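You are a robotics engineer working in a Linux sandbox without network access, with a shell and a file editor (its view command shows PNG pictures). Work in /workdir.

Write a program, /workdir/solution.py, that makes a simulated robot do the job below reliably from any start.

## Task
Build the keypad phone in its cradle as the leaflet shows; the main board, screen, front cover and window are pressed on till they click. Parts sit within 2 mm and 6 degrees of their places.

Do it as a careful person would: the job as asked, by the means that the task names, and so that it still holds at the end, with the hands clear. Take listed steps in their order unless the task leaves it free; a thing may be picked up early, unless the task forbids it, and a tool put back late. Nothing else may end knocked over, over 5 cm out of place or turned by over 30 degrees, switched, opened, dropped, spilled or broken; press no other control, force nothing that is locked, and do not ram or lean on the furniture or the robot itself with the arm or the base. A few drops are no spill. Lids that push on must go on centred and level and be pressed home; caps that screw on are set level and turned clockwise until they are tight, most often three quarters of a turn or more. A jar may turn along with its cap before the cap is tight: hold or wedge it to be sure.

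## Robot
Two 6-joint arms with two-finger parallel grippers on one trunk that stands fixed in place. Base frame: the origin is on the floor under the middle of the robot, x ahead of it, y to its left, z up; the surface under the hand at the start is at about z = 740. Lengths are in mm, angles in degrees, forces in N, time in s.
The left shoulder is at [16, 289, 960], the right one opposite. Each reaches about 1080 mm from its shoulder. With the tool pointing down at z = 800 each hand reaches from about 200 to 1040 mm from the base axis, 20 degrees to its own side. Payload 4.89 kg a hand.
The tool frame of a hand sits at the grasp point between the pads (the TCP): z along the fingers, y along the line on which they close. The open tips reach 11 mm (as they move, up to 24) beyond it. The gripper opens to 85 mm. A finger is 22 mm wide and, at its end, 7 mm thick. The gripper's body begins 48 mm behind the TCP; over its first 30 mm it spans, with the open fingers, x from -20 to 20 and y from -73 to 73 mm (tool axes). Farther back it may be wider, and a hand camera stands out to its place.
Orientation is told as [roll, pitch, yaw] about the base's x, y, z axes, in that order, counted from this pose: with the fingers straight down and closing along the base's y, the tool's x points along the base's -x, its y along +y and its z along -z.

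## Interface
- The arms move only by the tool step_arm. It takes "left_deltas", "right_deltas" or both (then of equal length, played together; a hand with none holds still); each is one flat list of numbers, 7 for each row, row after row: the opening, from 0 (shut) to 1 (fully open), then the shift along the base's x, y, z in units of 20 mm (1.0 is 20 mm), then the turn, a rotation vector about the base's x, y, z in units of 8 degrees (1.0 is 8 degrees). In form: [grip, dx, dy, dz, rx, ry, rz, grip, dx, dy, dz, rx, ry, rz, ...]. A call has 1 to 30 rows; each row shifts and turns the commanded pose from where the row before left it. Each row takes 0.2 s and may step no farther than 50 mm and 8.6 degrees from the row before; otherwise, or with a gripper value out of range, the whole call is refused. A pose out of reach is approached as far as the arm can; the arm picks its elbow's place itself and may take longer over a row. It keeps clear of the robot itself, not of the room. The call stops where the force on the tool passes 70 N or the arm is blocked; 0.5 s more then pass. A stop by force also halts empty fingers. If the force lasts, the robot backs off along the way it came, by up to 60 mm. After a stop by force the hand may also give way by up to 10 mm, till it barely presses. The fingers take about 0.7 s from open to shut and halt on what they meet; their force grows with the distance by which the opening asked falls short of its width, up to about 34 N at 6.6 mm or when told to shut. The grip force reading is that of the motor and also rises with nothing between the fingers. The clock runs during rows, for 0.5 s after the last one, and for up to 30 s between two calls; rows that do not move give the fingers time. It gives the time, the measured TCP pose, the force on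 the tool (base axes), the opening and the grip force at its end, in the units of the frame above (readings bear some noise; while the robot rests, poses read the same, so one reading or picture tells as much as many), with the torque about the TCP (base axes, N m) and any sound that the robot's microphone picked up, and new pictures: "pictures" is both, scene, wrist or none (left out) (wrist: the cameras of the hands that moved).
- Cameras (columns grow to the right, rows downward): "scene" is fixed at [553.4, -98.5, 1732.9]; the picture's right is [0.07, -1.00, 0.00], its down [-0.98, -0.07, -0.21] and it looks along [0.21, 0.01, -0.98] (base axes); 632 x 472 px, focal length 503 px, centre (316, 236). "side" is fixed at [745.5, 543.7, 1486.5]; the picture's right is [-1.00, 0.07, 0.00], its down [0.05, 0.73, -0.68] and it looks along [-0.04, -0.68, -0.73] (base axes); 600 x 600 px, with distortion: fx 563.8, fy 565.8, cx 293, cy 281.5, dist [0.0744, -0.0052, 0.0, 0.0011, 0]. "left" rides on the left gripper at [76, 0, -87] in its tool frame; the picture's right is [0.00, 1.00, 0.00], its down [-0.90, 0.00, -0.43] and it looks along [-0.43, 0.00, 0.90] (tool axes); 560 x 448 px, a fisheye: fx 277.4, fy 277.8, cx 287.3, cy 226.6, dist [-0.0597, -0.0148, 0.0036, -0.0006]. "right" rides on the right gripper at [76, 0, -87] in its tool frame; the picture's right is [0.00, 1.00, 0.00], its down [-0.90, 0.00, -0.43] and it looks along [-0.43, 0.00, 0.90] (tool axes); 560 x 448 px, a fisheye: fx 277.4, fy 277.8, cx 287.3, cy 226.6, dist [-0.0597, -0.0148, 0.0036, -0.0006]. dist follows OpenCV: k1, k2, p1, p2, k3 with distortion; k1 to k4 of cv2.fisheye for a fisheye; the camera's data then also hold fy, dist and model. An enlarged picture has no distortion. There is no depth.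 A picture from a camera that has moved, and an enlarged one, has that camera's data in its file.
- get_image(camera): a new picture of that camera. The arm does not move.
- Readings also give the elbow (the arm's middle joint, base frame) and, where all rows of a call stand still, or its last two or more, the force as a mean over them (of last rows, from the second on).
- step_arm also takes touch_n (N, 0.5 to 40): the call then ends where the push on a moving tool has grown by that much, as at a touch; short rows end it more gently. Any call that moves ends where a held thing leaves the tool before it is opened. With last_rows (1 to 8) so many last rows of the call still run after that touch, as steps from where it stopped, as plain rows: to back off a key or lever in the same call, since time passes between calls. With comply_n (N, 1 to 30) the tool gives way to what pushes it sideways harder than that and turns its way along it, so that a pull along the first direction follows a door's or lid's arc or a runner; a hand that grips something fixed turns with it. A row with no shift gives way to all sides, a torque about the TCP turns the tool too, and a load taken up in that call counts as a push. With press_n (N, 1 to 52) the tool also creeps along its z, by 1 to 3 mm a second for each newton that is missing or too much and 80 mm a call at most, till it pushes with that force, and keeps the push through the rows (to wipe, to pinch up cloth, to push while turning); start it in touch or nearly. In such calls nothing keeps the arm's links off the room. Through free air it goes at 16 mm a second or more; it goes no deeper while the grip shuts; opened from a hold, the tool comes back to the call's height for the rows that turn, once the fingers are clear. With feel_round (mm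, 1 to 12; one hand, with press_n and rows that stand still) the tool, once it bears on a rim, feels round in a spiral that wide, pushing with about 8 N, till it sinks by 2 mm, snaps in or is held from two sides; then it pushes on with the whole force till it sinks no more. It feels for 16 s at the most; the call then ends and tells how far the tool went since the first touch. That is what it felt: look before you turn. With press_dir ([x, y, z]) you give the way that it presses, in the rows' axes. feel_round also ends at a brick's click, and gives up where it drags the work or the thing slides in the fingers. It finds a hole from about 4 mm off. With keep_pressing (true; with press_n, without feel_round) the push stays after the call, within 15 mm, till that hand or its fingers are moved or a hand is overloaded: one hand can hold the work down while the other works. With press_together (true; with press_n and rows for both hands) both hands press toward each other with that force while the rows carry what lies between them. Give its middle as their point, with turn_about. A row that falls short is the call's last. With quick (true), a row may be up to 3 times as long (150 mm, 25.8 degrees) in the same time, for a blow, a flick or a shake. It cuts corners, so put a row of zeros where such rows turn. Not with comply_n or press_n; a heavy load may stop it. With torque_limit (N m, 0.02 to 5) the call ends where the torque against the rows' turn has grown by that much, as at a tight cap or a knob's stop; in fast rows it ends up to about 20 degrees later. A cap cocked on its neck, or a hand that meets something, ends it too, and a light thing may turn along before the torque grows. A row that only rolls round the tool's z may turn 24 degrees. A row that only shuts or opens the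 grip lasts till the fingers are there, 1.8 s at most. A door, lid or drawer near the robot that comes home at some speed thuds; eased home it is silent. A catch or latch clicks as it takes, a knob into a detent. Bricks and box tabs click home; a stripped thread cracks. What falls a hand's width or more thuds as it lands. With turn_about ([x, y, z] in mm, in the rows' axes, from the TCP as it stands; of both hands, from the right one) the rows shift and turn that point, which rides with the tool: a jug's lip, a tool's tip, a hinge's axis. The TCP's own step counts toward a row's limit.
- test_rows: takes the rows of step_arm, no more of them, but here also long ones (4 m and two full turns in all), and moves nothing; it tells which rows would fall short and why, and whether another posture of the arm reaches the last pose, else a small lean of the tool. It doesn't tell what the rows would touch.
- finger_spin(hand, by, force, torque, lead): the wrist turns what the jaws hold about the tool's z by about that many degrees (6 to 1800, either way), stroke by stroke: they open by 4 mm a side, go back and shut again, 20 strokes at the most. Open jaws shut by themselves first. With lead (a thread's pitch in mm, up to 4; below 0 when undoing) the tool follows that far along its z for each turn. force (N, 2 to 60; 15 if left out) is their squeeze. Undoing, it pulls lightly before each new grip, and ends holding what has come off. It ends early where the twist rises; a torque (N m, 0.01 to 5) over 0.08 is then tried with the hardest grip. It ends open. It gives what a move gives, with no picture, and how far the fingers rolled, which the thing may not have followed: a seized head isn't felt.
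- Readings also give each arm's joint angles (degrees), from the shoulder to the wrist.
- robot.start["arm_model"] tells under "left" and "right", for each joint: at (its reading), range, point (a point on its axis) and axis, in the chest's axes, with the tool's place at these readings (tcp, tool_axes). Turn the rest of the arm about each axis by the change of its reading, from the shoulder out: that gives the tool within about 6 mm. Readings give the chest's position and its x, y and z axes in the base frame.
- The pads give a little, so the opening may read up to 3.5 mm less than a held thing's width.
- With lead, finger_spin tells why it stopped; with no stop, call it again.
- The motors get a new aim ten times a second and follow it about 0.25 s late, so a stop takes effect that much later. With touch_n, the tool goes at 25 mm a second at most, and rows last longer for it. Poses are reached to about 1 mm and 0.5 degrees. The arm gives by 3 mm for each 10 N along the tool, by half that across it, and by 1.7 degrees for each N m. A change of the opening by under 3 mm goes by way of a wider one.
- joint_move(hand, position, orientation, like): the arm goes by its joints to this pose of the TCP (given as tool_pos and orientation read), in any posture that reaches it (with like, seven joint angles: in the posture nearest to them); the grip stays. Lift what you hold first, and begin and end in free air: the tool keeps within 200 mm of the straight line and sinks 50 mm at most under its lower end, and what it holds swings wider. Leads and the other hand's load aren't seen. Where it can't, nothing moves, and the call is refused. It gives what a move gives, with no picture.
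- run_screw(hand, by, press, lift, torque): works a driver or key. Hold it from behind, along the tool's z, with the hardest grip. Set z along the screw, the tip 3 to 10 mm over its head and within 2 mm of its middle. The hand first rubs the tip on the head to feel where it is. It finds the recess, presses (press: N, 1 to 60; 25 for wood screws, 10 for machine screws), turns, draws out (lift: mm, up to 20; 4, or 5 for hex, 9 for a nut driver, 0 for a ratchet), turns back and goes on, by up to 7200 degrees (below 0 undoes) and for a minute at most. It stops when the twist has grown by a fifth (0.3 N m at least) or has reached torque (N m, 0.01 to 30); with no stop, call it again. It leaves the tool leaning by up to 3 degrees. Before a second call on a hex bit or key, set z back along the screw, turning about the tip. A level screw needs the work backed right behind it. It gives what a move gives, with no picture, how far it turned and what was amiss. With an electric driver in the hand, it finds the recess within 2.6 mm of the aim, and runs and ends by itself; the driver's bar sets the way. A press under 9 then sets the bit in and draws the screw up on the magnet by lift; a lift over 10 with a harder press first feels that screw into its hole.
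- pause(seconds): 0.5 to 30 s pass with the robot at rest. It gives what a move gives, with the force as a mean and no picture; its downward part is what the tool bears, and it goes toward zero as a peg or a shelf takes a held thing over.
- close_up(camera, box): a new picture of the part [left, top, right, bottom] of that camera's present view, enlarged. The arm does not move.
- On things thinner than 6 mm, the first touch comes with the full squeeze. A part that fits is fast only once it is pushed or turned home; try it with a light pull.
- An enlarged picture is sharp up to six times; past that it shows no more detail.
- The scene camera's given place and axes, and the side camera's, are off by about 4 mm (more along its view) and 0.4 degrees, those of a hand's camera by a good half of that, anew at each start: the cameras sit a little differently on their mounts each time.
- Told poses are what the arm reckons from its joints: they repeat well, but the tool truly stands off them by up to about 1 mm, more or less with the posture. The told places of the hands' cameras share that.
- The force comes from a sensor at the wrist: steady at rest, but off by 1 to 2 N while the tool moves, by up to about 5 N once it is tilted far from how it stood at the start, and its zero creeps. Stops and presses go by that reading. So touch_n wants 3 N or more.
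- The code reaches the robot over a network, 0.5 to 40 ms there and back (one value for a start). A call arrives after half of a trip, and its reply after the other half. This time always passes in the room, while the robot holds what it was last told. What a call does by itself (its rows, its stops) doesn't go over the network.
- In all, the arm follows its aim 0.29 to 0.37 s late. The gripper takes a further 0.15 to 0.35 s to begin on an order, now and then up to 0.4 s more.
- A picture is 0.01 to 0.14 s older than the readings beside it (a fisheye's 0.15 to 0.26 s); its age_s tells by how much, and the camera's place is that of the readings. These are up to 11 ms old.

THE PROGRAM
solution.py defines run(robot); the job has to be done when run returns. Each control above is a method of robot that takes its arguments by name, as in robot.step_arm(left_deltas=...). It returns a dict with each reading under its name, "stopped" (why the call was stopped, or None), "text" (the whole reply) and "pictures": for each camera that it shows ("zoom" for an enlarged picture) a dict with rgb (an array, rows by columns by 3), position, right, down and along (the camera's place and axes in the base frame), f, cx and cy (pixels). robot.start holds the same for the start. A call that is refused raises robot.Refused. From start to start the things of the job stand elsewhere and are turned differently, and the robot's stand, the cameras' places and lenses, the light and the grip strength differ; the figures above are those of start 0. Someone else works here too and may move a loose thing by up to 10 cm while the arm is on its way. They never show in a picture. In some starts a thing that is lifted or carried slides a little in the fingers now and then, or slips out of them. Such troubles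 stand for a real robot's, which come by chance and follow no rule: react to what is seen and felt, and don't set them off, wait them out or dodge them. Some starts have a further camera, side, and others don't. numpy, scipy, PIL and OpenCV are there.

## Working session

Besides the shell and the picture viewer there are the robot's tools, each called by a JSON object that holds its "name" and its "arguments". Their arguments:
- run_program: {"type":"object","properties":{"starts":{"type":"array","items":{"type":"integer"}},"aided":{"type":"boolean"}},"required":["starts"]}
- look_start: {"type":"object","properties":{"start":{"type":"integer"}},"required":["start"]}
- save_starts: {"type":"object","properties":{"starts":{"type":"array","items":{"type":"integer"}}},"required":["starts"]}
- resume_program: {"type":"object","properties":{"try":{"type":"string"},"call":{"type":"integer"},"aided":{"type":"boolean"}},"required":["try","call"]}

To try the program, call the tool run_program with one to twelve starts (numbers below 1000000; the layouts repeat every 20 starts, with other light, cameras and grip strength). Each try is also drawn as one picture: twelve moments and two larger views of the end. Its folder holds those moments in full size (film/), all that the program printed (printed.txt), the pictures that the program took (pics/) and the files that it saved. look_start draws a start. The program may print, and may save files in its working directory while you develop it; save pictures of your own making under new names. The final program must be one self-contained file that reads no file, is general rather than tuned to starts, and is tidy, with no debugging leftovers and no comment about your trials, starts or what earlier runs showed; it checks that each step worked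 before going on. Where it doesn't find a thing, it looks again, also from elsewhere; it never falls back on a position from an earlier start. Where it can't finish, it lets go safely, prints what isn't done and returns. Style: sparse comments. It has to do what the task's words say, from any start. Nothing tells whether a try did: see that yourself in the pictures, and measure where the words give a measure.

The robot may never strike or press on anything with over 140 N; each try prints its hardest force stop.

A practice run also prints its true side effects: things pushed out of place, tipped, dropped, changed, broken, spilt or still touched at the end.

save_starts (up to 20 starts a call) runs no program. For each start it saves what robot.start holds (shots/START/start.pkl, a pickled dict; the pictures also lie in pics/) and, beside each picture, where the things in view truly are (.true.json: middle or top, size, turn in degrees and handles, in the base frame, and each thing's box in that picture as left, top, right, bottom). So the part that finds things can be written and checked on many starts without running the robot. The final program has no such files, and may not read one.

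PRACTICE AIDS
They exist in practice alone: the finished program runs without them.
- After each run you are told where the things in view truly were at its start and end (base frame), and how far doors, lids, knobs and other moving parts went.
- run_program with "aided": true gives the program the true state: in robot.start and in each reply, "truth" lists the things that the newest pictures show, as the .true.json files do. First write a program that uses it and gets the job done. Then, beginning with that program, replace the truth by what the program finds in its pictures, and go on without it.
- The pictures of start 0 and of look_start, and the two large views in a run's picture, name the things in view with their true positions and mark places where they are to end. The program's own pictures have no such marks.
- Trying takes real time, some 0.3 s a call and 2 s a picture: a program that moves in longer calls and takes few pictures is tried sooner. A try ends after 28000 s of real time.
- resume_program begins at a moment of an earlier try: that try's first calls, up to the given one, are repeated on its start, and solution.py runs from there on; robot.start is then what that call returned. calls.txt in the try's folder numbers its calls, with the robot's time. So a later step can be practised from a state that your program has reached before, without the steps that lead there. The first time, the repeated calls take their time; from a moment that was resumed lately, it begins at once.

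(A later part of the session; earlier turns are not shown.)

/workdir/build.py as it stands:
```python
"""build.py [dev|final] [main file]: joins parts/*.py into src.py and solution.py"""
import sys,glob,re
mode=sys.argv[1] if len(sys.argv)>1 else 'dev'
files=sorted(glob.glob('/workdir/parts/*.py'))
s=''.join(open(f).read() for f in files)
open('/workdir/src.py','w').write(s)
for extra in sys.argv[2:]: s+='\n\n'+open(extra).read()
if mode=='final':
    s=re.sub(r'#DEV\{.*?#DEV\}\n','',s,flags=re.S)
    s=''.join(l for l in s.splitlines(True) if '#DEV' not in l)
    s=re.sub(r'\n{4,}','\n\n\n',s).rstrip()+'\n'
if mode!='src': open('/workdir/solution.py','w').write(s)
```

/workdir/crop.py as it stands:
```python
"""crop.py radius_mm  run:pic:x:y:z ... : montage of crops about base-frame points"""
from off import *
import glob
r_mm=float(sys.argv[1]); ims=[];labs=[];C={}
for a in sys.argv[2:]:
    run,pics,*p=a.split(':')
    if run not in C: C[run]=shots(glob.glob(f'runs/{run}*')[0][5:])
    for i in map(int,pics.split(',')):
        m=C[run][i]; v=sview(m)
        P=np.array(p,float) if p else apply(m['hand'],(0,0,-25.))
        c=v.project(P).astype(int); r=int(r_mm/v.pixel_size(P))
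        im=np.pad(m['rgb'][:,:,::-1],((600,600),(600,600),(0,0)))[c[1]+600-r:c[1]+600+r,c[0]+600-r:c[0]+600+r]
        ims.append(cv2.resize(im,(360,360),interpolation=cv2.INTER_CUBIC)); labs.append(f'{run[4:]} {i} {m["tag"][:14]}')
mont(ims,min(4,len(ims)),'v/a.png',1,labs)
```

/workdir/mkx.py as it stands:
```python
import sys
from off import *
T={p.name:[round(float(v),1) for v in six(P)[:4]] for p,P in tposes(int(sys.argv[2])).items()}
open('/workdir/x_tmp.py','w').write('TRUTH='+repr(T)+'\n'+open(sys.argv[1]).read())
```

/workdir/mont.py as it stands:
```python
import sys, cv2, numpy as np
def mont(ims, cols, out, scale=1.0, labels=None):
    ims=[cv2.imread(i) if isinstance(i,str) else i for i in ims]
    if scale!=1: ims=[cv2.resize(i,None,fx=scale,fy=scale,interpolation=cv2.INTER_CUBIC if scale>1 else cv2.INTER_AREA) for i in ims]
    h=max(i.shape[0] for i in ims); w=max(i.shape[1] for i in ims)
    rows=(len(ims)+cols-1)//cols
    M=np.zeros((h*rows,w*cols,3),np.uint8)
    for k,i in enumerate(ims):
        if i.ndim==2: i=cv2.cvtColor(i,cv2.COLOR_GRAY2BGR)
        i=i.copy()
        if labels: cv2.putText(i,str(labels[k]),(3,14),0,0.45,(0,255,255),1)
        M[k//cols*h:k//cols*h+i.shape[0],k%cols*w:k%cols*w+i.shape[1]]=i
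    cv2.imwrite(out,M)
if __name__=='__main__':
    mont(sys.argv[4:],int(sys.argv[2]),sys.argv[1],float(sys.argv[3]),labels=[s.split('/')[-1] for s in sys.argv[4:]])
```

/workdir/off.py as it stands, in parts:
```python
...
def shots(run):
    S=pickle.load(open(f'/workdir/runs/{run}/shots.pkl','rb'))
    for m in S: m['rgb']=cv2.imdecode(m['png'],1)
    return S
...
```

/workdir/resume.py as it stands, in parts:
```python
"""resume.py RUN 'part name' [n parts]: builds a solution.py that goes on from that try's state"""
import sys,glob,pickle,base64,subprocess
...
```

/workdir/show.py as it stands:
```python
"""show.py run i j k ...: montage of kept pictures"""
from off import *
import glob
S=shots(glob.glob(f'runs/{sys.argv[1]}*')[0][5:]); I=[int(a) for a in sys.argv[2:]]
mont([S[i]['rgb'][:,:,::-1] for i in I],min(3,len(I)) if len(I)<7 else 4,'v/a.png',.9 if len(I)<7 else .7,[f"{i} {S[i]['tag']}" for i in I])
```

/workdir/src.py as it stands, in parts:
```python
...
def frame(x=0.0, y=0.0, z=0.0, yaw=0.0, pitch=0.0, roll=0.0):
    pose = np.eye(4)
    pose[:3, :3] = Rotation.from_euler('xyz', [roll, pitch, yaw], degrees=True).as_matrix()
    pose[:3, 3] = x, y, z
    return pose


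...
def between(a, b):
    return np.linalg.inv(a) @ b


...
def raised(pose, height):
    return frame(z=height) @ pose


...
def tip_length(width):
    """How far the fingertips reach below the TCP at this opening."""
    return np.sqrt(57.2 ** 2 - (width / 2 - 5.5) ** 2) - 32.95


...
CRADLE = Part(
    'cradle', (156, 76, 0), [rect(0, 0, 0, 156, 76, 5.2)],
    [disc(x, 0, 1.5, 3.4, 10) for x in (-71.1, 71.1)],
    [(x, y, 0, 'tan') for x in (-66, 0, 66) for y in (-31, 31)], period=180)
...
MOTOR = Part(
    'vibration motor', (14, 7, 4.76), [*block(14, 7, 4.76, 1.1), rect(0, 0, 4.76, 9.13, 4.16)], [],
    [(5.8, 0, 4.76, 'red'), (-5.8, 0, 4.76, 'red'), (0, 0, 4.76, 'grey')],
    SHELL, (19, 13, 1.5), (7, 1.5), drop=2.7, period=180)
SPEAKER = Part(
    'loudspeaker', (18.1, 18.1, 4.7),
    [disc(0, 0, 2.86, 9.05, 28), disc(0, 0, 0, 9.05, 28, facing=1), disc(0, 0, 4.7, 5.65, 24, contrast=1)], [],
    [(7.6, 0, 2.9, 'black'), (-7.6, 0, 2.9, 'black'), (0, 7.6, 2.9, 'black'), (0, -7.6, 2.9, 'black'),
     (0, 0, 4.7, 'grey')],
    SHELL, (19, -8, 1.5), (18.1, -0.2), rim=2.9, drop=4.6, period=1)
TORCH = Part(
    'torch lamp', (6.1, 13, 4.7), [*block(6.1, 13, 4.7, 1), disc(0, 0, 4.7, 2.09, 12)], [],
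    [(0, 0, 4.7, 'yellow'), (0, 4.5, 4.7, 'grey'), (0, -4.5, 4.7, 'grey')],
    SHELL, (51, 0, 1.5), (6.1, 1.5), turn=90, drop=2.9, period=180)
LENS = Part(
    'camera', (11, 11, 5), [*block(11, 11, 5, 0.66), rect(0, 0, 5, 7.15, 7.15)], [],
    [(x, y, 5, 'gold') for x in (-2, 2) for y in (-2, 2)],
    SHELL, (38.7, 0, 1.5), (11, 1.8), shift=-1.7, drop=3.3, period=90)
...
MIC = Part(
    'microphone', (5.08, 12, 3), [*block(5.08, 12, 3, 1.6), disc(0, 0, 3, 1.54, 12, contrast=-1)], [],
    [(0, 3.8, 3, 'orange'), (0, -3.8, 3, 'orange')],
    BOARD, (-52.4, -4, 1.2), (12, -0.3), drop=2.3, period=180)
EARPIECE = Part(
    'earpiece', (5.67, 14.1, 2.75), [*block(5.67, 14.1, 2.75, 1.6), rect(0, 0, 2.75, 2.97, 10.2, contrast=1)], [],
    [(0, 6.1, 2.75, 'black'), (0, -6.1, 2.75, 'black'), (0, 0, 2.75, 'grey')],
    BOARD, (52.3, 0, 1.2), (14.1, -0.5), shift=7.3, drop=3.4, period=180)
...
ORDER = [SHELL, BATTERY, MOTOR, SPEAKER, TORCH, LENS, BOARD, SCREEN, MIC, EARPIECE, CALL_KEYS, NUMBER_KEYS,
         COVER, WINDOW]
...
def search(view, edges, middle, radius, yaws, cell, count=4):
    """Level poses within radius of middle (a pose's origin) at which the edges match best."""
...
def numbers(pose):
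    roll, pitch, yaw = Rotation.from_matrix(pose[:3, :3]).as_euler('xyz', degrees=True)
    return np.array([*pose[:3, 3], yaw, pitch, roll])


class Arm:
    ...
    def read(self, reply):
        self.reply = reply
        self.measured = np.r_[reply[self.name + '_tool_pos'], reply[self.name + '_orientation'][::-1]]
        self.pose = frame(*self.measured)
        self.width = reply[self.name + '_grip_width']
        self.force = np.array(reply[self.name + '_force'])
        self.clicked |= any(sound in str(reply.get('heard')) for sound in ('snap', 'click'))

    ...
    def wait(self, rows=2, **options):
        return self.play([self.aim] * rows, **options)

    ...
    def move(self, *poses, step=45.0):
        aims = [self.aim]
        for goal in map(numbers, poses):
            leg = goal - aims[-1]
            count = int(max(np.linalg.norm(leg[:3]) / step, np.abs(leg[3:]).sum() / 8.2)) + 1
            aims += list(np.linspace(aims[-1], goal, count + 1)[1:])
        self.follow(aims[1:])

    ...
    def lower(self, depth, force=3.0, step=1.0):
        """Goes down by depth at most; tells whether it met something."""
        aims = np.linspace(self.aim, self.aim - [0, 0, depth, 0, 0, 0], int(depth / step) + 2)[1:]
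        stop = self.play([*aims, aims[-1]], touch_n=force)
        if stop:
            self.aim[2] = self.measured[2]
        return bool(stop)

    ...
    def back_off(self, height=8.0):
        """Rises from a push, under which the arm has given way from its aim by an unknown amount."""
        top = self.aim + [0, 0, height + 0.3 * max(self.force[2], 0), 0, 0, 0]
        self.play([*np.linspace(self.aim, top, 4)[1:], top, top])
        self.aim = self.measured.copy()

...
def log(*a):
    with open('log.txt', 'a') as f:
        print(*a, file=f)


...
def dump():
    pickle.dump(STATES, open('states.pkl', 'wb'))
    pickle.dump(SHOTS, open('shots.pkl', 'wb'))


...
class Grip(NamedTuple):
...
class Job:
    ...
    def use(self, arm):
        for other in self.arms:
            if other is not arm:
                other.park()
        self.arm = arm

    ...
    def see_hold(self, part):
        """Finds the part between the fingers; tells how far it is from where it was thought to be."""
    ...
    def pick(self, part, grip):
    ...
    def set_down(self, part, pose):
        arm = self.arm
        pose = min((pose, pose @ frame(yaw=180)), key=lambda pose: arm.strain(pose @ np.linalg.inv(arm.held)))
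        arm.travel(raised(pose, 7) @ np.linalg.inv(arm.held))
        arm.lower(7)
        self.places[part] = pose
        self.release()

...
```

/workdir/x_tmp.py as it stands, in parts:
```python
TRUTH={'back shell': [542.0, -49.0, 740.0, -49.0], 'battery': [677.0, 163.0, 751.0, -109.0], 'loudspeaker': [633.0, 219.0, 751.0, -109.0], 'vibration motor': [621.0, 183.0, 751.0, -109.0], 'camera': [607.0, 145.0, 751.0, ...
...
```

```bash
cd /workdir; cat > rel.py <<'E'
"""rel.py hand 'opening:dz,opening:dz|...' : raw release experiment, a picture after each call"""
import sys
open('solution.py','w').write('''
import cv2, numpy as np
def run(robot):
    h=%r; ims=[]
    def shot(lab):
        im=robot.close_up(camera=h, box=[247,240,327,320])['pictures']['zoom']['rgb'][:,:,::-1]
        im=cv2.resize(im,(360,360)); cv2.putText(im,lab,(3,14),0,.5,(0,255,255)); ims.append(im)
    shot('held')
    for call in %r.split('|'):
        rows=[]
        for r in call.split(','):
            o,dz=map(float,r.split(':')); rows+=[(o+.4)/85 if o else 0,0,0,dz/20,0,0,0]
        r=robot.step_arm(**{h+'_deltas':rows}); print(call,r[h+'_grip_width'],r[h+'_grasp_force'],r[h+'_tool_pos'],r[h+'_force'])
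        shot(call[:20])
    cv2.imwrite('rel.png',np.hstack(ims))
'''%(sys.argv[1],sys.argv[2]))
E
python3 rel.py left '8.3:0,8.3:0,8.3:0|8.3:2,8.3:0|8.3:3,8.3:0'
```

```text
(no output)
```

{"name": "resume_program", "arguments": {"try": "029_start28", "call": 137}}

```text
start 28: the program ran to its end; ended at 269 s after 7 calls; force stops 0; side effects: none; picture: runs/030_start28/film.png
truly, at the start (base frame, mm): back shell middle [591.0, 2.0, 745.0], turned -13.0 degrees; slim battery middle [771.0, 147.0, 754.0], turned -92.0 degrees; round loudspeaker middle [712.0, 186.0, 754.0], turned -92.0 degrees; vibration motor middle [711.0, 149.0, 754.0], turned -92.0 degrees; square camera middle [709.0, 109.0, 754.0], turned -92.0 degrees; torch lamp middle [662.0, 188.0, 754.0], turned -92.0 degrees; earpiece middle [661.0, 150.0, 753.0], turned -92.0 degrees; number keypad middle [662.0, -180.0, 754.0], turned -87.0 degrees; call keypad middle [742.0, -254.0, 754.0], turned -87.0 degrees; main board middle [598.0, 152.0, 752.0], turned -92.0 degrees; small screen middle [737.0, -184.0, 753.0], turned -87.0 degrees; front cover middle [583.0, -236.0, 749.0], turned 72.0 degrees; screen window middle [666.0, -248.0, 752.0], turned -87.0 degrees; fascia parts board middle [654.0, -217.0, 745.0], turned -87.0 degrees; small parts board middle [683.0, 149.0, 745.0], turned -92.0 degrees; charge display middle [705.0, 385.0, 754.0], turned -90.0 degrees
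truly, at the end (base frame, mm): back shell middle [740.0, -40.0, 757.0], turned -90.0 degrees; slim battery middle [741.0, -17.0, 756.0], turned -90.0 degrees; round loudspeaker middle [712.0, 186.0, 754.0], turned -92.0 degrees; vibration motor middle [753.0, -59.0, 757.0], turned -90.0 degrees; square camera middle [709.0, 109.0, 754.0], turned -92.0 degrees; torch lamp middle [662.0, 188.0, 754.0], turned -92.0 degrees; earpiece middle [661.0, 150.0, 753.0], turned -92.0 degrees; number keypad middle [662.0, -180.0, 754.0], turned -87.0 degrees; call keypad middle [742.0, -254.0, 754.0], turned -87.0 degrees; main board middle [598.0, 152.0, 752.0], turned -92.0 degrees; small screen middle [737.0, -184.0, 753.0], turned -87.0 degrees; front cover middle [583.0, -236.0, 749.0], turned 72.0 degrees; screen window middle [666.0, -248.0, 752.0], turned -87.0 degrees; fascia parts board middle [654.0, -217.0, 745.0], turned -87.0 degrees; small parts board middle [683.0, 149.0, 745.0], turned -92.0 degrees; keypad phone leaflet middle [984.0, 73.0, 873.0], turned -81.0 degrees
8.3:0,8.3:0,8.3:0 8.7 0.0 [752.1, -58.9, 781.9] [-0.7, -0.7, 0.4]
8.3:2,8.3:0 9.3 0.0 [752.2, -58.6, 783.7] [-0.2, -0.5, 0.2]
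8.3:3,8.3:0 9.3 0.0 [752.3, -58.8, 787.0] [0.0, -0.6, 0.4]
```

View /workdir/runs/030_start28/rel.png

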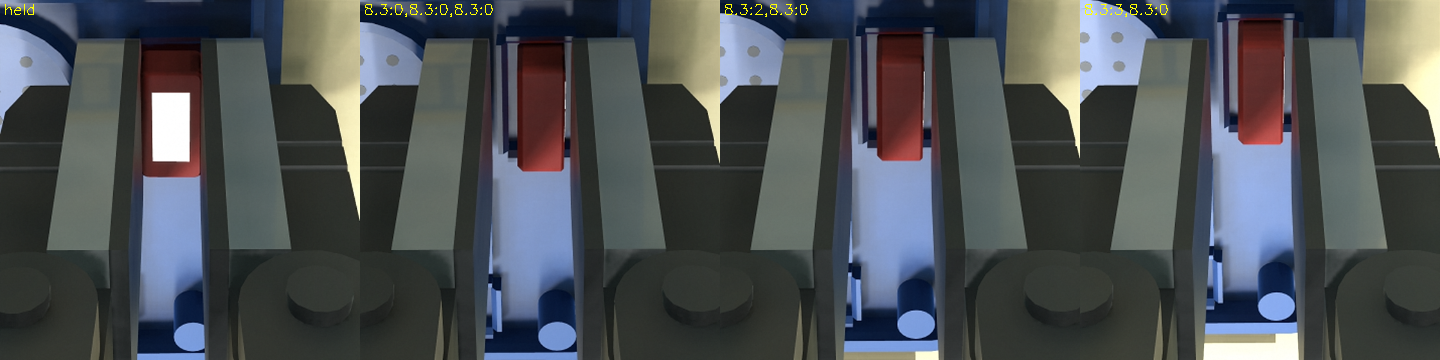

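```bash
cd /workdir; python3 - <<'E'
import re,glob,collections
R=collections.defaultdict(list)
for d in sorted(glob.glob('runs/02[5-9]_*/log.txt')):
    L=open(d).read().splitlines(); w=None
    for l in L:
        m=re.search(r'in hand .* w ([\d.]+) ([\d.]+)',l)
        if m: w=m[1]
        m=re.match(r'  DOWN (.*) (True|False)',l)
        if m: R[m[1]].append(w)
for k in ('vibration motor','loudspeaker','torch lamp','camera','microphone','earpiece'): print(k,*R[k])
E
python3 show.py 029_start21 $(python3 - <<'E'
from off import *
S=shots('029_start21')
print(*[[i for i,m in enumerate(S) if m['tag']==t][0] for t in ('inspect battery','inspect screen')])
E
)
```

```text
vibration motor 7.3 7.1 6.7 6.8 6.9 6.7 6.8 6.8 6.8 6.8 6.8
loudspeaker 18.0 18.0 17.9 18.0 18.2 18.1 17.7 18.0 17.7 18.0
torch lamp 5.9 6.0 6.1 6.0 5.9 6.1 6.0 6.0 6.0 6.0
camera 10.8 11.2 10.9 11.2 11.2 11.1 10.9 10.8 11.2 11.2
microphone 12.1 12.1 12.2 12.0 11.9 12.0 12.1 12.0 12.4 12.0
earpiece 14.1 13.9 14.1 14.0 13.9 14.1 13.9 13.9 14.0 14.0
```

View /workdir/v/a.png

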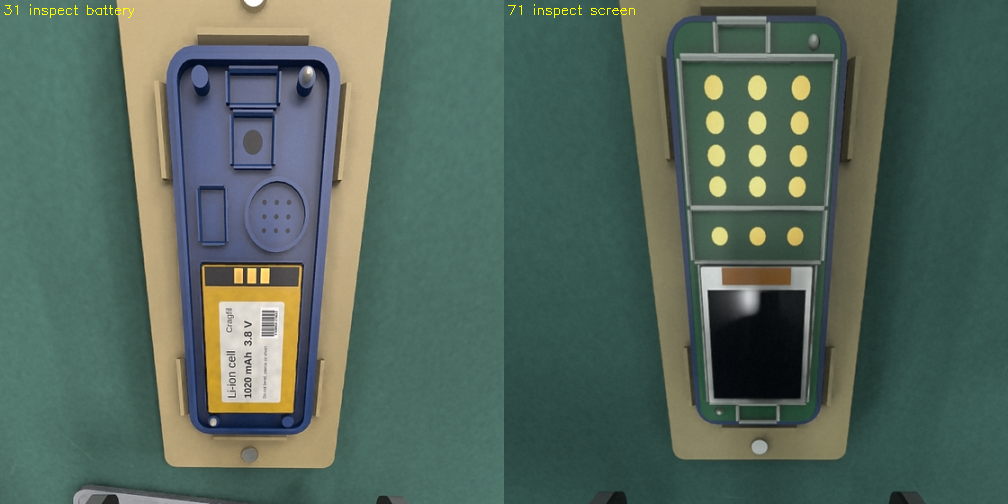

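```bash
cd /workdir; sed -i "s/o,dz=map(float,r.split(':')); rows+=\[(o+.4)\/85 if o else 0,0,0,dz\/20,0,0,0\]/o,dz,dx=(list(map(float,r.split(':')))+[0])[:3]; rows+=[(o+.4)\/85 if o else 0,dx\/20,0,dz\/20,0,0,0]/" rel.py; python3 rel.py left '3.5:0:3,3.5:0:-1.2,3.5:0:-1.2,3.5:0,3.5:0|8.3:0,8.3:0,8.3:0'
```

```text
(no output)
```

{"name": "resume_program", "arguments": {"try": "029_start28", "call": 137}}

```text
start 28: the program ran to its end; ended at 269 s after 5 calls; force stops 0; side effects: keyp back is still touched; picture: runs/031_start28/film.png
truly, at the start (base frame, mm): back shell middle [591.0, 2.0, 745.0], turned -13.0 degrees; slim battery middle [771.0, 147.0, 754.0], turned -92.0 degrees; round loudspeaker middle [712.0, 186.0, 754.0], turned -92.0 degrees; vibration motor middle [711.0, 149.0, 754.0], turned -92.0 degrees; square camera middle [709.0, 109.0, 754.0], turned -92.0 degrees; torch lamp middle [662.0, 188.0, 754.0], turned -92.0 degrees; earpiece middle [661.0, 150.0, 753.0], turned -92.0 degrees; number keypad middle [662.0, -180.0, 754.0], turned -87.0 degrees; call keypad middle [742.0, -254.0, 754.0], turned -87.0 degrees; main board middle [598.0, 152.0, 752.0], turned -92.0 degrees; small screen middle [737.0, -184.0, 753.0], turned -87.0 degrees; front cover middle [583.0, -236.0, 749.0], turned 72.0 degrees; screen window middle [666.0, -248.0, 752.0], turned -87.0 degrees; fascia parts board middle [654.0, -217.0, 745.0], turned -87.0 degrees; small parts board middle [683.0, 149.0, 745.0], turned -92.0 degrees; charge display middle [705.0, 385.0, 754.0], turned -90.0 degrees
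truly, at the end (base frame, mm): back shell middle [740.0, -40.0, 757.0], turned -90.0 degrees; slim battery middle [740.0, -17.0, 756.0], turned -90.0 degrees; round loudspeaker middle [712.0, 186.0, 754.0], turned -92.0 degrees; vibration motor middle [753.0, -59.0, 756.0], turned -90.0 degrees; square camera middle [709.0, 109.0, 754.0], turned -92.0 degrees; torch lamp middle [662.0, 188.0, 754.0], turned -92.0 degrees; earpiece middle [661.0, 150.0, 753.0], turned -92.0 degrees; microphone middle [659.0, 110.0, 753.0], turned -92.0 degrees; number keypad middle [662.0, -180.0, 754.0], turned -87.0 degrees; call keypad middle [742.0, -254.0, 754.0], turned -87.0 degrees; main board middle [598.0, 152.0, 752.0], turned -92.0 degrees; small screen middle [737.0, -184.0, 753.0], turned -87.0 degrees; front cover middle [583.0, -236.0, 749.0], turned 72.0 degrees; screen window middle [666.0, -248.0, 752.0], turned -87.0 degrees; fascia parts board middle [654.0, -217.0, 745.0], turned -87.0 degrees; small parts board middle [683.0, 149.0, 745.0], turned -92.0 degrees
3.5:0:3,3.5:0:-1.2,3.5:0:-1.2,3.5:0,3.5:0 6.8 8.6 [753.4, -58.4, 782.1] [-0.2, -0.7, 0.4]
8.3:0,8.3:0,8.3:0 9.3 0.1 [753.5, -58.4, 782.2] [-0.2, -0.9, 0.4]
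```

```bash
cd /workdir; python3 rel.py left '3.5:-.5,3.5:-.5,3.5:-.5,3.5:0,3.5:0|8.3:0,8.3:0,8.3:0'
```

```text
(no output)
```

{"name": "resume_program", "arguments": {"try": "029_start28", "call": 137}}

```text
start 28: the program ran to its end; ended at 269 s after 5 calls; force stops 0; side effects: keyp back is still touched; keyp motor is still touched; picture: runs/032_start28/film.png
truly, at the start (base frame, mm): back shell middle [591.0, 2.0, 745.0], turned -13.0 degrees; slim battery middle [771.0, 147.0, 754.0], turned -92.0 degrees; round loudspeaker middle [712.0, 186.0, 754.0], turned -92.0 degrees; vibration motor middle [711.0, 149.0, 754.0], turned -92.0 degrees; square camera middle [709.0, 109.0, 754.0], turned -92.0 degrees; torch lamp middle [662.0, 188.0, 754.0], turned -92.0 degrees; earpiece middle [661.0, 150.0, 753.0], turned -92.0 degrees; number keypad middle [662.0, -180.0, 754.0], turned -87.0 degrees; call keypad middle [742.0, -254.0, 754.0], turned -87.0 degrees; main board middle [598.0, 152.0, 752.0], turned -92.0 degrees; small screen middle [737.0, -184.0, 753.0], turned -87.0 degrees; front cover middle [583.0, -236.0, 749.0], turned 72.0 degrees; screen window middle [666.0, -248.0, 752.0], turned -87.0 degrees; fascia parts board middle [654.0, -217.0, 745.0], turned -87.0 degrees; small parts board middle [683.0, 149.0, 745.0], turned -92.0 degrees; charge display middle [705.0, 385.0, 754.0], turned -90.0 degrees
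truly, at the end (base frame, mm): back shell middle [741.0, -40.0, 757.0], turned -90.0 degrees; slim battery middle [740.0, -17.0, 756.0], turned -90.0 degrees; round loudspeaker middle [712.0, 186.0, 754.0], turned -92.0 degrees; vibration motor middle [753.0, -59.0, 758.0], turned -90.0 degrees; square camera middle [709.0, 109.0, 754.0], turned -92.0 degrees; torch lamp middle [662.0, 188.0, 754.0], turned -92.0 degrees; earpiece middle [661.0, 150.0, 753.0], turned -92.0 degrees; microphone middle [659.0, 110.0, 753.0], turned -92.0 degrees; number keypad middle [662.0, -180.0, 754.0], turned -87.0 degrees; call keypad middle [742.0, -254.0, 754.0], turned -87.0 degrees; main board middle [598.0, 152.0, 752.0], turned -92.0 degrees; small screen middle [737.0, -184.0, 753.0], turned -87.0 degrees; front cover middle [583.0, -236.0, 749.0], turned 72.0 degrees; screen window middle [666.0, -248.0, 752.0], turned -87.0 degrees; fascia parts board middle [654.0, -217.0, 745.0], turned -87.0 degrees; small parts board middle [683.0, 149.0, 745.0], turned -92.0 degrees
3.5:-.5,3.5:-.5,3.5:-.5,3.5:0,3.5:0 6.8 8.5 [752.5, -58.8, 781.2] [-0.6, -0.3, 1.7]
8.3:0,8.3:0,8.3:0 8.7 0.1 [752.2, -58.9, 780.9] [-1.5, -0.5, 2.2]
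```

```bash
cd /workdir; python3 -c "
import cv2,numpy as np
cv2.imwrite('v/a.png',np.vstack([cv2.imread(f'runs/03{i}_start28/rel.png') for i in (1,2)]))"
```

```text
(no output)
```

View /workdir/v/a.png

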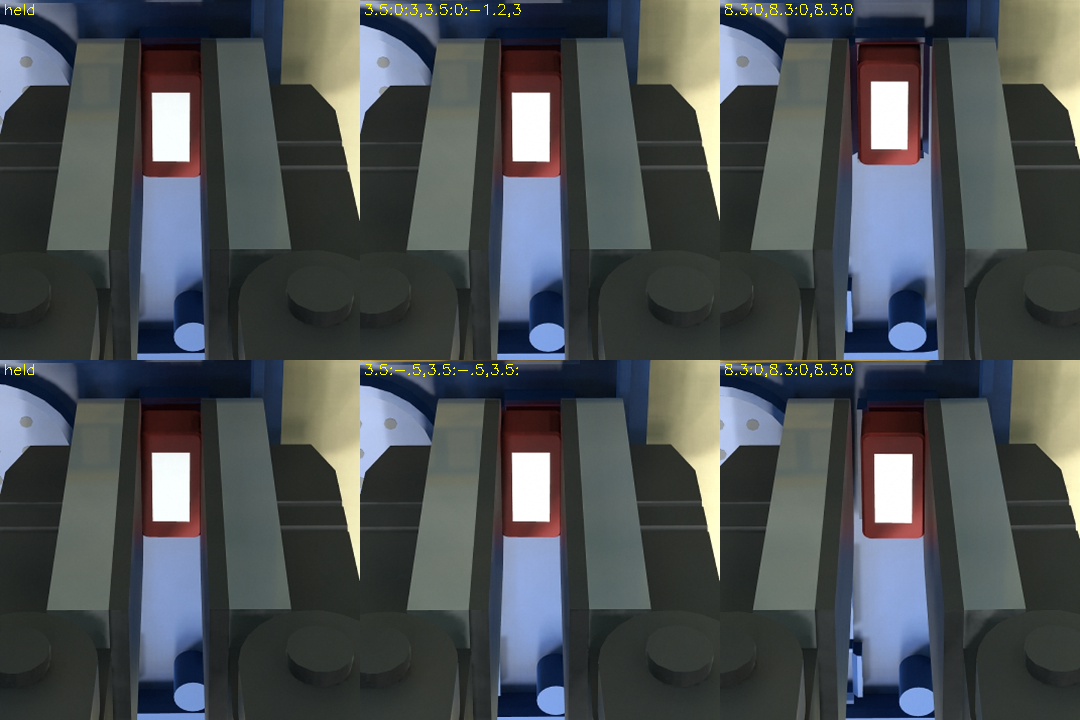

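```bash
cd /workdir; cat > x_high.py <<'E'
def run(robot):
    job = Job(robot)
    for p in ORDER:
        job.places[p] = frame(*TRUTH[p.name])
    job.places[CRADLE] = frame(640, -40, 752, -90)
    L, R = job.arms
    L.mount, R.mount = np.array([[-0.8, -0.36, 2.36, 0, 0.11, 0.56], [-0.65, -0.79, -1.98, 0, -0.38, 0.09]])
    job.use(L)
    for part, turn, tips in ((MOTOR, 0, (2.4, 2.9, 3.4)), (TORCH, 90, (2.4, 2.9, 3.4)), (MIC, 90, (0.5, 1.0, 1.5)), (EARPIECE, 0, (0.3, 0.8, 1.3)),
                             (LENS, 0, (2.7, 3.2)), (SPEAKER, 0, (0.5, 1.1))):
        for t in tips:
            try:
                job.pick(part, Grip(turn, 0, part.size[0 if turn else 1], t))
                a = L.width, L.reply['left_grasp_force']
                h = L.held.copy()
                L.move(raised(frame(*L.aim), 10) @ frame(0, 40), frame(*L.aim), step=28)
                job.see_hold(part)
                b = numbers(between(h, L.held))
                touched = L.lower(16)
                L.wait(3, press_n=3)
                f = L.force[2]
                L.back_off(6)
                job.see_hold(part)
                print(part.name, t, 'true tips', round(-h[2, 3] - tip_length(L.width), 2), a, b.round(1), 'pressed', f, L.width, numbers(between(h, L.held)).round(1))
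                job.set_down(part, job.places[part])
            except Trouble as e:
                print(part.name, t, e, L.width)
                L.held = None
                L.back_off(15)
    dump()
E
python3 mkx.py x_high.py 22; python3 build.py dev x_tmp.py
```

```text
(no output)
```

{"name": "run_program", "arguments": {"starts": [22], "aided": true}}

```text
start 22: the program crashed; ended at 254 s after 138 calls; force stops 0; side effects: keyp mic is still touched; picture: runs/033_start22/film.png
truly, at the start (base frame, mm): back shell middle [542.0, -49.0, 745.0], turned -49.0 degrees; slim battery middle [677.0, 163.0, 754.0], turned -109.0 degrees; round loudspeaker middle [633.0, 219.0, 754.0], turned -109.0 degrees; vibration motor middle [621.0, 183.0, 754.0], turned -109.0 degrees; square camera middle [607.0, 145.0, 754.0], turned -109.0 degrees; torch lamp middle [586.0, 235.0, 754.0], turned -109.0 degrees; earpiece middle [573.0, 200.0, 753.0], turned -109.0 degrees; microphone middle [560.0, 162.0, 753.0], turned -109.0 degrees; number keypad middle [617.0, -205.0, 754.0], turned -88.0 degrees; call keypad middle [694.0, -281.0, 754.0], turned -88.0 degrees; main board middle [514.0, 220.0, 752.0], turned -109.0 degrees; small screen middle [692.0, -211.0, 753.0], turned -88.0 degrees; front cover middle [506.0, -259.0, 749.0], turned -150.0 degrees; screen window middle [618.0, -273.0, 752.0], turned -88.0 degrees; fascia parts board middle [608.0, -242.0, 745.0], turned -88.0 degrees; small parts board middle [594.0, 192.0, 745.0], turned -109.0 degrees
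truly, at the end (base frame, mm): back shell middle [542.0, -49.0, 745.0], turned -49.0 degrees; slim battery middle [677.0, 163.0, 754.0], turned -109.0 degrees; round loudspeaker middle [633.0, 219.0, 754.0], turned -109.0 degrees; vibration motor middle [619.0, 182.0, 754.0], turned 69.0 degrees; square camera middle [607.0, 145.0, 754.0], turned -109.0 degrees; torch lamp middle [583.0, 230.0, 747.0], turned -113.0 degrees; earpiece middle [574.0, 200.0, 753.0], turned -109.0 degrees; microphone middle [560.0, 162.0, 764.0], turned -109.0 degrees; number keypad middle [617.0, -205.0, 754.0], turned -88.0 degrees; call keypad middle [694.0, -281.0, 754.0], turned -88.0 degrees; main board middle [514.0, 220.0, 752.0], turned -109.0 degrees; small screen middle [692.0, -211.0, 753.0], turned -88.0 degrees; front cover middle [506.0, -259.0, 749.0], turned -150.0 degrees; screen window middle [618.0, -273.0, 752.0], turned -88.0 degrees; small parts board middle [594.0, 192.0, 745.0], turned -109.0 degrees; charge display middle [605.0, 385.0, 754.0], turned -90.0 degrees
vibration motor 2.4 true tips 2.63 (6.7, 19.5) [ 0.5 -0.2  0.  -0.1 -0.   0. ] pressed 4.0 6.7 [ 0.6 -0.2  0.  -0.1 -0.   0. ]
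vibration motor 2.9 true tips 3.03 (7.0, 19.4) [ 0.5 -0.5  0.  -0.   0.   0. ] pressed 4.3 7.0 [ 0.5 -0.5  0.  -0.1  0.   0. ]
vibration motor 3.4 the fingers missed the vibration motor 16.0
torch lamp 2.4 true tips 2.49 (6.1, 8.2) [ 0.2  0.6  0.  -0.   0.   0. ] pressed 3.9 6.1 [ 0.2  0.9  0.  -0.   0.  -0. ]
torch lamp 2.9 the fingers missed the torch lamp 16.0
torch lamp 3.4 the torch lamp was not where it had been 85.1
Traceback (most recent call last):
  File "solution.py", line 1186, in run
    h = L.held.copy()
        ^^^^^^^^^^^
AttributeError: 'NoneType' object has no attribute 'copy'
```

```bash
cd /workdir; cat > bias.py <<'E'
import re,glob,collections,sys,numpy as np
np.set_printoptions(suppress=True,precision=2,linewidth=200)
R=collections.defaultdict(list); D=collections.defaultdict(list)
for pat in sys.argv[1:]:
  for d in sorted(glob.glob(f'runs/{pat}*/log.txt')):
    L=open(d).read().splitlines(); ins=None; down=None
    for i,l in enumerate(L):
        m=re.match(r'  DOWN (.*) (True|False) \[(.*?)\]',l)
        if m: down=list(map(float,m[3].split())); D[m[1]].append(down+[m[2]=='True'])
        m=re.match(r'  INSPECT (.*) ([\d.]+) ([\d.]+) \[(.*)\]',l)
        if m: ins=m
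        m=re.match(r'  TAP (.*) (-?[\d.]+) ',l)
        if m and float(m[2])<1.2 and float(ins[2])>.6: R[m[1]].append(list(map(float,ins[4].split()))+[float(m[2])])
for k in D:
    v=np.array(R[k]); d=np.array(D[k])
    print(f'{k:16}',len(v),'seen mean',v.mean(0),'sd',v.std(0),'| down xyz',d[:,:3].mean(0),'sd',d[:,:3].std(0),'touch',int(d[:,-1].sum()),len(d))
E
python3 bias.py 025 029
```

```text
back shell       12 seen mean [-0.03  0.17  0.03  0.22] sd [0.24 0.17 0.12 0.16] | down xyz [-0.04 -0.04  0.63] sd [0.12 0.13 0.43] touch 2 12
battery          12 seen mean [-0.45  0.03 -0.07  0.43] sd [0.21 0.17 0.12 0.15] | down xyz [-0.1  -0.14  3.04] sd [0.19 0.3  0.28] touch 0 12
vibration motor  10 seen mean [ 0.01 -0.05  0.08  0.46] sd [0.17 0.1  0.48 0.14] | down xyz [0.09 0.01 2.8 ] sd [0.19 0.26 0.19] touch 0 11
loudspeaker      10 seen mean [-0.07 -0.01 -0.3   0.6 ] sd [0.36 0.17 0.4  0.18] | down xyz [ 0.04 -0.11  4.68] sd [0.25 0.24 0.17] touch 0 10
torch lamp       10 seen mean [-0.15 -0.02 -0.36  0.54] sd [0.34 0.16 0.33 0.13] | down xyz [0.09 0.06 3.06] sd [0.08 0.15 0.23] touch 0 10
camera           10 seen mean [ 0.02 -0.1  -0.02  0.29] sd [0.41 0.14 0.67 0.14] | down xyz [-0.16  0.07  3.55] sd [0.17 0.25 0.22] touch 0 10
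main board       10 seen mean [-0.1  -0.06 -0.08  0.26] sd [0.35 0.13 0.22 0.17] | down xyz [0.02 0.01 2.34] sd [0.21 0.29 0.35] touch 1 10
screen           10 seen mean [-0.01 -0.11 -0.09  0.42] sd [0.19 0.14 0.29 0.25] | down xyz [-0.03 -0.01  2.25] sd [0.17 0.15 0.23] touch 1 10
microphone       9 seen mean [-0.09 -0.11 -0.02  0.43] sd [0.21 0.21 0.78 0.16] | down xyz [0.09 0.02 2.46] sd [0.21 0.25 0.19] touch 1 10
earpiece         9 seen mean [ 0.24  0.28 -0.73  0.69] sd [0.26 0.32 1.32 0.18] | down xyz [-0.    0.09  3.41] sd [0.2  0.28 0.21] touch 0 10
call keypad      9 seen mean [0.12 0.1  0.15 0.49] sd [0.33 0.14 0.27 0.24] | down xyz [-0.02  0.07  2.62] sd [0.26 0.14 0.3 ] touch 0 9
number keypad    9 seen mean [ 0.36  0.01 -0.06  0.53] sd [0.26 0.3  0.35 0.27] | down xyz [ 0.02 -0.08  2.83] sd [0.17 0.19 0.31] touch 1 9
front cover      8 seen mean [-0.18  0.13 -0.    0.62] sd [0.5  0.34 0.15 0.3 ] | down xyz [-0.03  0.12  2.13] sd [0.21 0.25 1.63] touch 3 9
window           7 seen mean [ 0.17 -0.35  0.16  0.24] sd [0.26 0.32 0.73 0.1 ] | down xyz [ 0.02 -0.09  3.82] sd [0.22 0.48 0.98] touch 3 10
```

```bash
cd /workdir; python3 - <<'E'
import re,glob,numpy as np
np.set_printoptions(suppress=True,precision=2,linewidth=200)
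A=[]
def P(l):
    m=re.search(r'#\d+ (\w) t=(\S+) n=(\d+) at \[(.*?)\] err \[(.*?)\]',l); return m[1],np.array(m[4].split(),float),np.array(m[5].split(),float)
for d in sorted(glob.glob('runs/02[59]*/log.txt')):
    L=open(d).read().splitlines()
    for i,l in enumerate(L):
        if l.startswith('  DOWN') and 'False' in l:
            prev=[x for x in L[max(0,i-12):i] if x.startswith('      #')]; nxt=[x for x in L[i:i+3] if x.startswith('      #')]
            h,low,rel=P(prev[-2]),P(prev[-1]),P(nxt[0])
            A.append([h[0]=='l',*h[2][:3],*low[2][:3],*rel[2][:3],*(low[1]-h[1])[:2],*(rel[1]-h[1])[:2]])
A=np.array(A)
for s in (1,0):
    B=A[A[:,0]==s][:,1:]; print(len(B),'err hover|low|rel | low-hover | rel-hover\n mean',B.mean(0),'\n sd  ',B.std(0))
    print(' corr hover/rel',[np.corrcoef(B[:,k],B[:,6+k])[0,1].round(2) for k in range(3)],'low/rel',[np.corrcoef(B[:,3+k],B[:,6+k])[0,1].round(2) for k in range(3)])
E
```

```text
73 err hover|low|rel | low-hover | rel-hover
 mean [-0.02  0.   -0.04 -0.01 -0.    0.17 -0.03  0.01  0.12  0.01 -0.01 -0.01  0.01] 
 sd   [0.16 0.17 0.26 0.25 0.2  0.28 0.27 0.23 0.28 0.23 0.18 0.24 0.21]
 corr hover/rel [np.float64(0.45), np.float64(0.42), np.float64(-0.12)] low/rel [np.float64(0.8), np.float64(0.86), np.float64(0.6)]
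57 err hover|low|rel | low-hover | rel-hover
 mean [ 0.02  0.02 -0.1   0.03  0.03  0.28 -0.02  0.01  0.12  0.02  0.01 -0.04 -0.01] 
 sd   [0.16 0.17 0.22 0.18 0.17 0.29 0.17 0.17 0.27 0.16 0.16 0.15 0.16]
 corr hover/rel [np.float64(0.55), np.float64(0.53), np.float64(-0.14)] low/rel [np.float64(0.86), np.float64(0.86), np.float64(0.11)]
```

```bash
cd /workdir; cat > part.sh <<'E'
#!/bin/bash
# part.sh RUN 'part' lines
grep -v -e '^      #' -e '  seen' -e 'phone:' /workdir/runs/$1/log.txt | sed -n "/^PART $2/,\$p" | sed -E 's/ box .*//; s/ +/ /g; s/np.float64\(([-0-9]+\.[0-9]{1,2})[0-9]*\)/\1/g; s/(lean=-?[0-9]+\)) .*/\1/; s/ -?0\.( |\])/ 0\1/g' | cut -c1-130 | tr '\n' '|' | sed 's/| \[picture \([0-9]*\)[^|]*/ <\1>/g' | tr '|' '\n' | head -${3:-30}
E
chmod +x part.sh; ./part.sh 029_start30 earpiece 36; ./part.sh 029_start25 window 45
```

```text
PART earpiece <86>
 seek earpiece 0.94 [680.04 317.39 749.49 -85.66 0 -0. ]
 grip Grip(turn=0, shift=7.3, width=14.1, tips=-0.5, lean=0) <87>
 locate earpiece 0.74 [678.42 316.9 750.44 -85.38 0 0. ] moved [ 0.37 -1.64 0.95 0.28]
 felt 1.02 pose [679.32 317.24 751.47 -85.61 0 0. ] 1.0 <88>
 open fingers 0.94 [ -7.23 -0.13 -23.51 0.08 0.2 -0.1 ]  <89>
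 in hand 0.79 [ 1.03 0.19 0 0.08 0.01 -0.02] w 14.0 12.7 <90> <91>
 in hand 0.79 [-0.07 -0.24 0 0.11 0.02 -0.04] w 14.0 13.4
 DOWN earpiece False [ 0.04 -0.31 3.47 0.13 0.02 0.06] F [ 0.7 0.4 -0.1] <92>
 INSPECT earpiece 0.79 0.39 [-0.15 -0.96 1.27]
 TAP earpiece 1.95 False
 COAX earpiece [-0.15 -0.96 0 1.27 0 0. ] excess 2.15 <93>
 INSPECT earpiece 0.71 0.35 [-0.32 -0.97 1.32]
 TAP earpiece 2.25 False
 COAX earpiece [-0.32 -0.97 0.79 1.32 0 0. ] excess 2.25 <94>
 INSPECT earpiece 0.71 0.36 [ 0.15 -0.83 -1.38]
 TAP earpiece 2.05 False
 COAX earpiece [ 0.15 -0.83 0.43 -1.38 0 0. ] excess 2.25 <95>
 INSPECT earpiece 0.7 0.35 [-0.13 -0.8 1.46]
 TAP earpiece 2.15 False
TROUBLE the earpiece is not in its seat
PART earpiece
 grip Grip(turn=0, shift=0, width=14.1, tips=3.06, lean=32) <96>
 locate earpiece 0.43 [688.6 58.69 760.73 -88.8 0 -0. ] moved [ 0.02 -0.14 0.58 0.34] <97>
 seek earpiece 0.76 [685.15 59.11 767.21 -90.24 0 0. ]
 felt 1.44 pose [688.58 59.08 762.17 -87.89 0 -0. ] 0.84 <98>
 open fingers 0.56 [-12.72 -0.44 -26.65 0.53 32.1 -0.06] 
TROUBLE the fingers missed the earpiece
PART earpiece
 grip Grip(turn=90, shift=0, width=5.67, tips=1.75, lean=32) <99>
 locate earpiece 0.71 [689.44 59.03 762.56 -88.01 0 -0. ] moved [ 0.08 0.86 0.39 -0.12]
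 felt -1.59 pose [689.89 59.19 760.97 -90.34 0 -0. ] 0.9 <100>
 open fingers 0.53 [-12.43 -0.28 -25.88 -88.02 1.24 -32.08] 
TROUBLE the fingers missed the earpiece
PART earpiece
 grip Grip(turn=0, shift=0, width=14.1, tips=2.25, lean=32) <101>
PART window
 grip Grip(turn=0, shift=0, width=40, tips=-0.6, lean=32) <109> <110>
 locate window 0.98 [ 678.79 -318.75 749.83 -91.52 0 0. ] moved [-2.63 -2.52 6.31 -0.12]
 felt 0.68 pose [ 678.82 -318.62 750.52 -91.6 0 0. ] 0.92 <111>
 open fingers 0.63 [ 10.29 0.12 -22.09 -0.4 -32. 0.13] 
 grip Grip(turn=0, shift=0, width=40, tips=0.11, lean=32) <112>
 locate window 0.69 [ 539.77 -140.25 738.4 -90.41 0 0. ] moved [ 0.25 -0.23 -1.6 -0.3 ]
 felt 1.01 pose [ 539.78 -139.97 739.42 -90.66 0 -0. ] 0.65 <113>
 open fingers 0.63 [ 11.22 0.14 -22.32 0.12 -31.7 0.11] 
 grip Grip(turn=0, shift=0, width=40, tips=-2.1, lean=0) <114>
 locate window 0.97 [ 679.46 -318.46 750.07 -91.76 0 -0. ] moved [ 0.03 0.34 -0.44 -0.06]
 felt 0.44 pose [ 679.46 -318.38 750.52 -91.78 0 -0. ] 1.0 <115>
 open fingers 1.0 [ 0.55 0.37 -20.19 0.23 0.1 0.1 ]  <116>
 in hand 0.75 [ 0.48 -0.25 0.08 0.32 -0.03 -1.08] w 40.0 16.2 <117> <118>
 in hand 0.95 [-0.06 0.11 0.05 0.02 -0.27 -2.2 ] w 40.0 16.6
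 DOWN window True [ 0.06 0.33 6.73 0.18 -0.27 -1.2 ] F [ 0.1 -0.4 0 ] <119>
 INSPECT window 0.53 0.51 [-0.95 -0.2 -0.22]
 TAP window 4.0 False
 press 8 3.4 [-0.9 -1.1 7.4] False
 COAX window [-0.95 -0.2 2.22 -0.22 0 0. ] excess 4.1 <120>
 INSPECT window 0.53 0.51 [ 1.15 0.5 -0.59]
 COAX window [ 1.15 0.5 2.51 -0.59 0 -0. ] excess 4.0 <121>
 INSPECT window 0.5 0.5 [-0.62 -0.2 -0.33]
 TAP window 4.0 False
 press 8 3.2 [-1.2 0.1 8.9] False
 COAX window [-0.62 -0.2 2.75 -0.33 -0.01 0 ] excess 3.9 <122>
 INSPECT window 0.51 0.52 [ 0.2 0.15 -0.31]
 TAP window 3.8 False
 press 8 3.2 [-0.7 -0.9 7.3] False
TROUBLE the window is not in its seat
PART window
 grip Grip(turn=0, shift=0, width=40, tips=-2.1, lean=0) <123>
 locate window 0.55 [688.65 -66.27 769.66 -90.69 0 -0. ] moved [-0.05 -0.91 1.81 0.05]
 felt -0.65 pose [688.71 -66.36 769.02 -90.6 0 -0. ] 0.56 <124>
 open fingers 0.53 [ 0.91 0.73 -20.78 -0.01 -0.2 0.1 ] 
TROUBLE the fingers missed the window
PART window
 grip Grip(turn=90, shift=0, width=46, tips=-2.7, lean=0) <125>
 locate window 0.71 [692.27 -64.9 767.73 -90.35 0 -0. ] moved [-1.5 3.54 -1.28 0.25]
 felt 0.38 pose [692.19 -64.88 768.12 -90.56 0 -0. ] 0.77 <126>
 open fingers 1.0 [ 0.37 -0.71 -20.78 -89.93 -0.1 0.1 ] grounded
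TROUBLE the fingers missed the window
PART window
 grip Grip(turn=0, shift=-7.5, width=40, tips=-2.7, lean=0) <127>
 locate window 0.6 [690.46 -60.71 764.6 -91.37 0 -0. ] moved [-4.16 -1.77 -3.52 -0.81]
```

```bash
cd /workdir; ./part.sh 029_start30 earpiece 60 | tail -n +37 | head -14;  ./part.sh 029_start25 window 70 | tail -n +46;  ./part.sh 029_start25 'front cover' 14; python3 crop.py 30 029_start25:116,118 029_start25:119,122,123:690:-65:767 029_start30:92,96,99:690:58:762; grep -B1 -A1 'seen window' runs/029_start25/log.txt | cut -c1-120
```

```text
 locate earpiece 0.44 [689.87 59.57 762.22 -90.1 0 0. ] moved [-0.37 -0.02 1.25 0.24] <102>
 seek earpiece 0.68 [694.52 59.13 752.33 -85.2 0 0. ]
 felt -1.45 pose [689.9 59.17 760.77 -90.19 0 0. ] 0.9 <103>
 open fingers 0.62 [-11.94 0.13 -26.18 -0.33 31.9 -0.09] 
 grip Grip(turn=0, shift=7.3, width=14.1, tips=-0.5, lean=0) <104>
 locate earpiece 0.52 [679.26 317.87 751.02 -85.14 0 -0. ] moved [-0.25 0.03 -0.44 0.28]
 felt 0.24 pose [679.25 317.93 751.27 -85.13 0 -0. ] 1.0 <105>
 open fingers 0.86 [ -7.17 -0.4 -23.74 0.11 0 0.2 ]  <106>
 in hand 0.79 [ 1.11 0.19 0 0.12 0 -0.03] w 14.0 10.0 <107> <108>
 in hand 0.72 [-0.05 0.05 0 0.13 0.01 -0.07] w 14.0 10.0
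 DOWN earpiece False [-0. 0.35 3.23 0 -0.19 0.13] F [0.2 0.5 0 ] <109>
 INSPECT earpiece 0.79 0.4 [-0.03 0.12 -2.77]
 TAP earpiece 0.65 False
PART call keypad
 felt 1.12 pose [690.41 -60.58 765.72 -91.8 0 0. ] 0.54 <128>
 open fingers 0.74 [ 8.33 -0.26 -20.07 0.29 -0.1 0.1 ] 
TROUBLE the fingers missed the window
PART window
 grip Grip(turn=0, shift=0, width=40, tips=-0.49, lean=32) <129>
 locate window 0.6 [690.65 -60.81 764.79 -91.42 0 -0. ] moved [ 0.21 0.24 -0.93 0.38]
 felt 1.23 pose [690.78 -60.72 766.02 -91.17 0 0. ] 0.5 <130>
 open fingers 0.53 [ 10.39 -0.11 -22.37 0.01 -31.9 0.17] 
 grip Grip(turn=0, shift=0, width=40, tips=-2.1, lean=0) <131>
 locate window 0.98 [ 679.45 -318.51 750.01 -91.91 0 0. ] moved [ 0.08 0.33 -0.5 -0.22]
 felt 0.6 pose [ 679.45 -318.38 750.62 -91.92 0 0. ] 0.86 <132>
 open fingers 1.0 [ 1.3 0.2 -20.08 -0.11 0 0.2 ]  <133>
 in hand 0.97 [ 0.56 -0.21 0.07 -0.01 -0.42 -1.12] w 40.0 15.7 <134> <135>
 in hand 1.0 [-0.02 0.06 0.04 -0.08 -0.46 -1.56] w 40.0 15.7
 DOWN window True [ 0.12 -0.66 3.71 -0.15 -0.26 -0.36] F [-1.4 -0.2 0.4] <136>
 INSPECT window 0.59 0.62 [0.28 0.59 0.43]
 HEARD snap 609
 TAP window 0.3 True
 press 8 -0.0 [-3.4 -2. 8.5] True
PART front cover
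 grip Grip(turn=0, shift=0, width=50, tips=3.5, lean=0) <103>
 locate front cover 0.98 [ 597.5 -284.49 743.72 -91.64 0 -0. ] moved [-2.92 0.37 3.74 -0.2 ]
 felt -0.2 pose [ 597.49 -284.47 743.52 -91.66 0 -0. ] 1.0 <104>
 open fingers 0.95 [ -0.05 -0.08 -24.18 -179.89 -0.1 0.1 ]  <105>
 in hand 0.91 [ 0 0.02 0.51 0.1 0.6 -0.04] w 50.0 18.0 <106> <107>
 in hand 0.95 [-0.07 0.08 0.09 0 0.32 0.02] w 50.0 17.9
 DOWN front cover False [ 0.27 -0.15 1. 0.13 0.19 -0.12] F [-0.5 -0.8 1.5] <108>
 INSPECT front cover 0.94 0.94 [ 0.19 -0.16 0.02]
 HEARD snap 412
 TAP front cover 0.41 True
 press 8 -3.14 [ 0.2 -0.6 -1.5] True
PART window
 grip Grip(turn=0, shift=0, width=40, tips=-0.6, lean=32) <109> <110>
  seen front cover [0.97 0.41 0.17 0.17] [ 597.06 -287.4   739.98  -91.44]
  seen window [0.89 0.78 0.61 0.43] [ 681.25 -321.44  743.52  -91.4 ]
      #19 r t=61.8 n=13 at [ 430.5 -470.4  979.7    0.     0.1    0. ] err [ 0.5  0.2 -0.3  0.   0.1  0. ] F [ 1.  -0.6 
```

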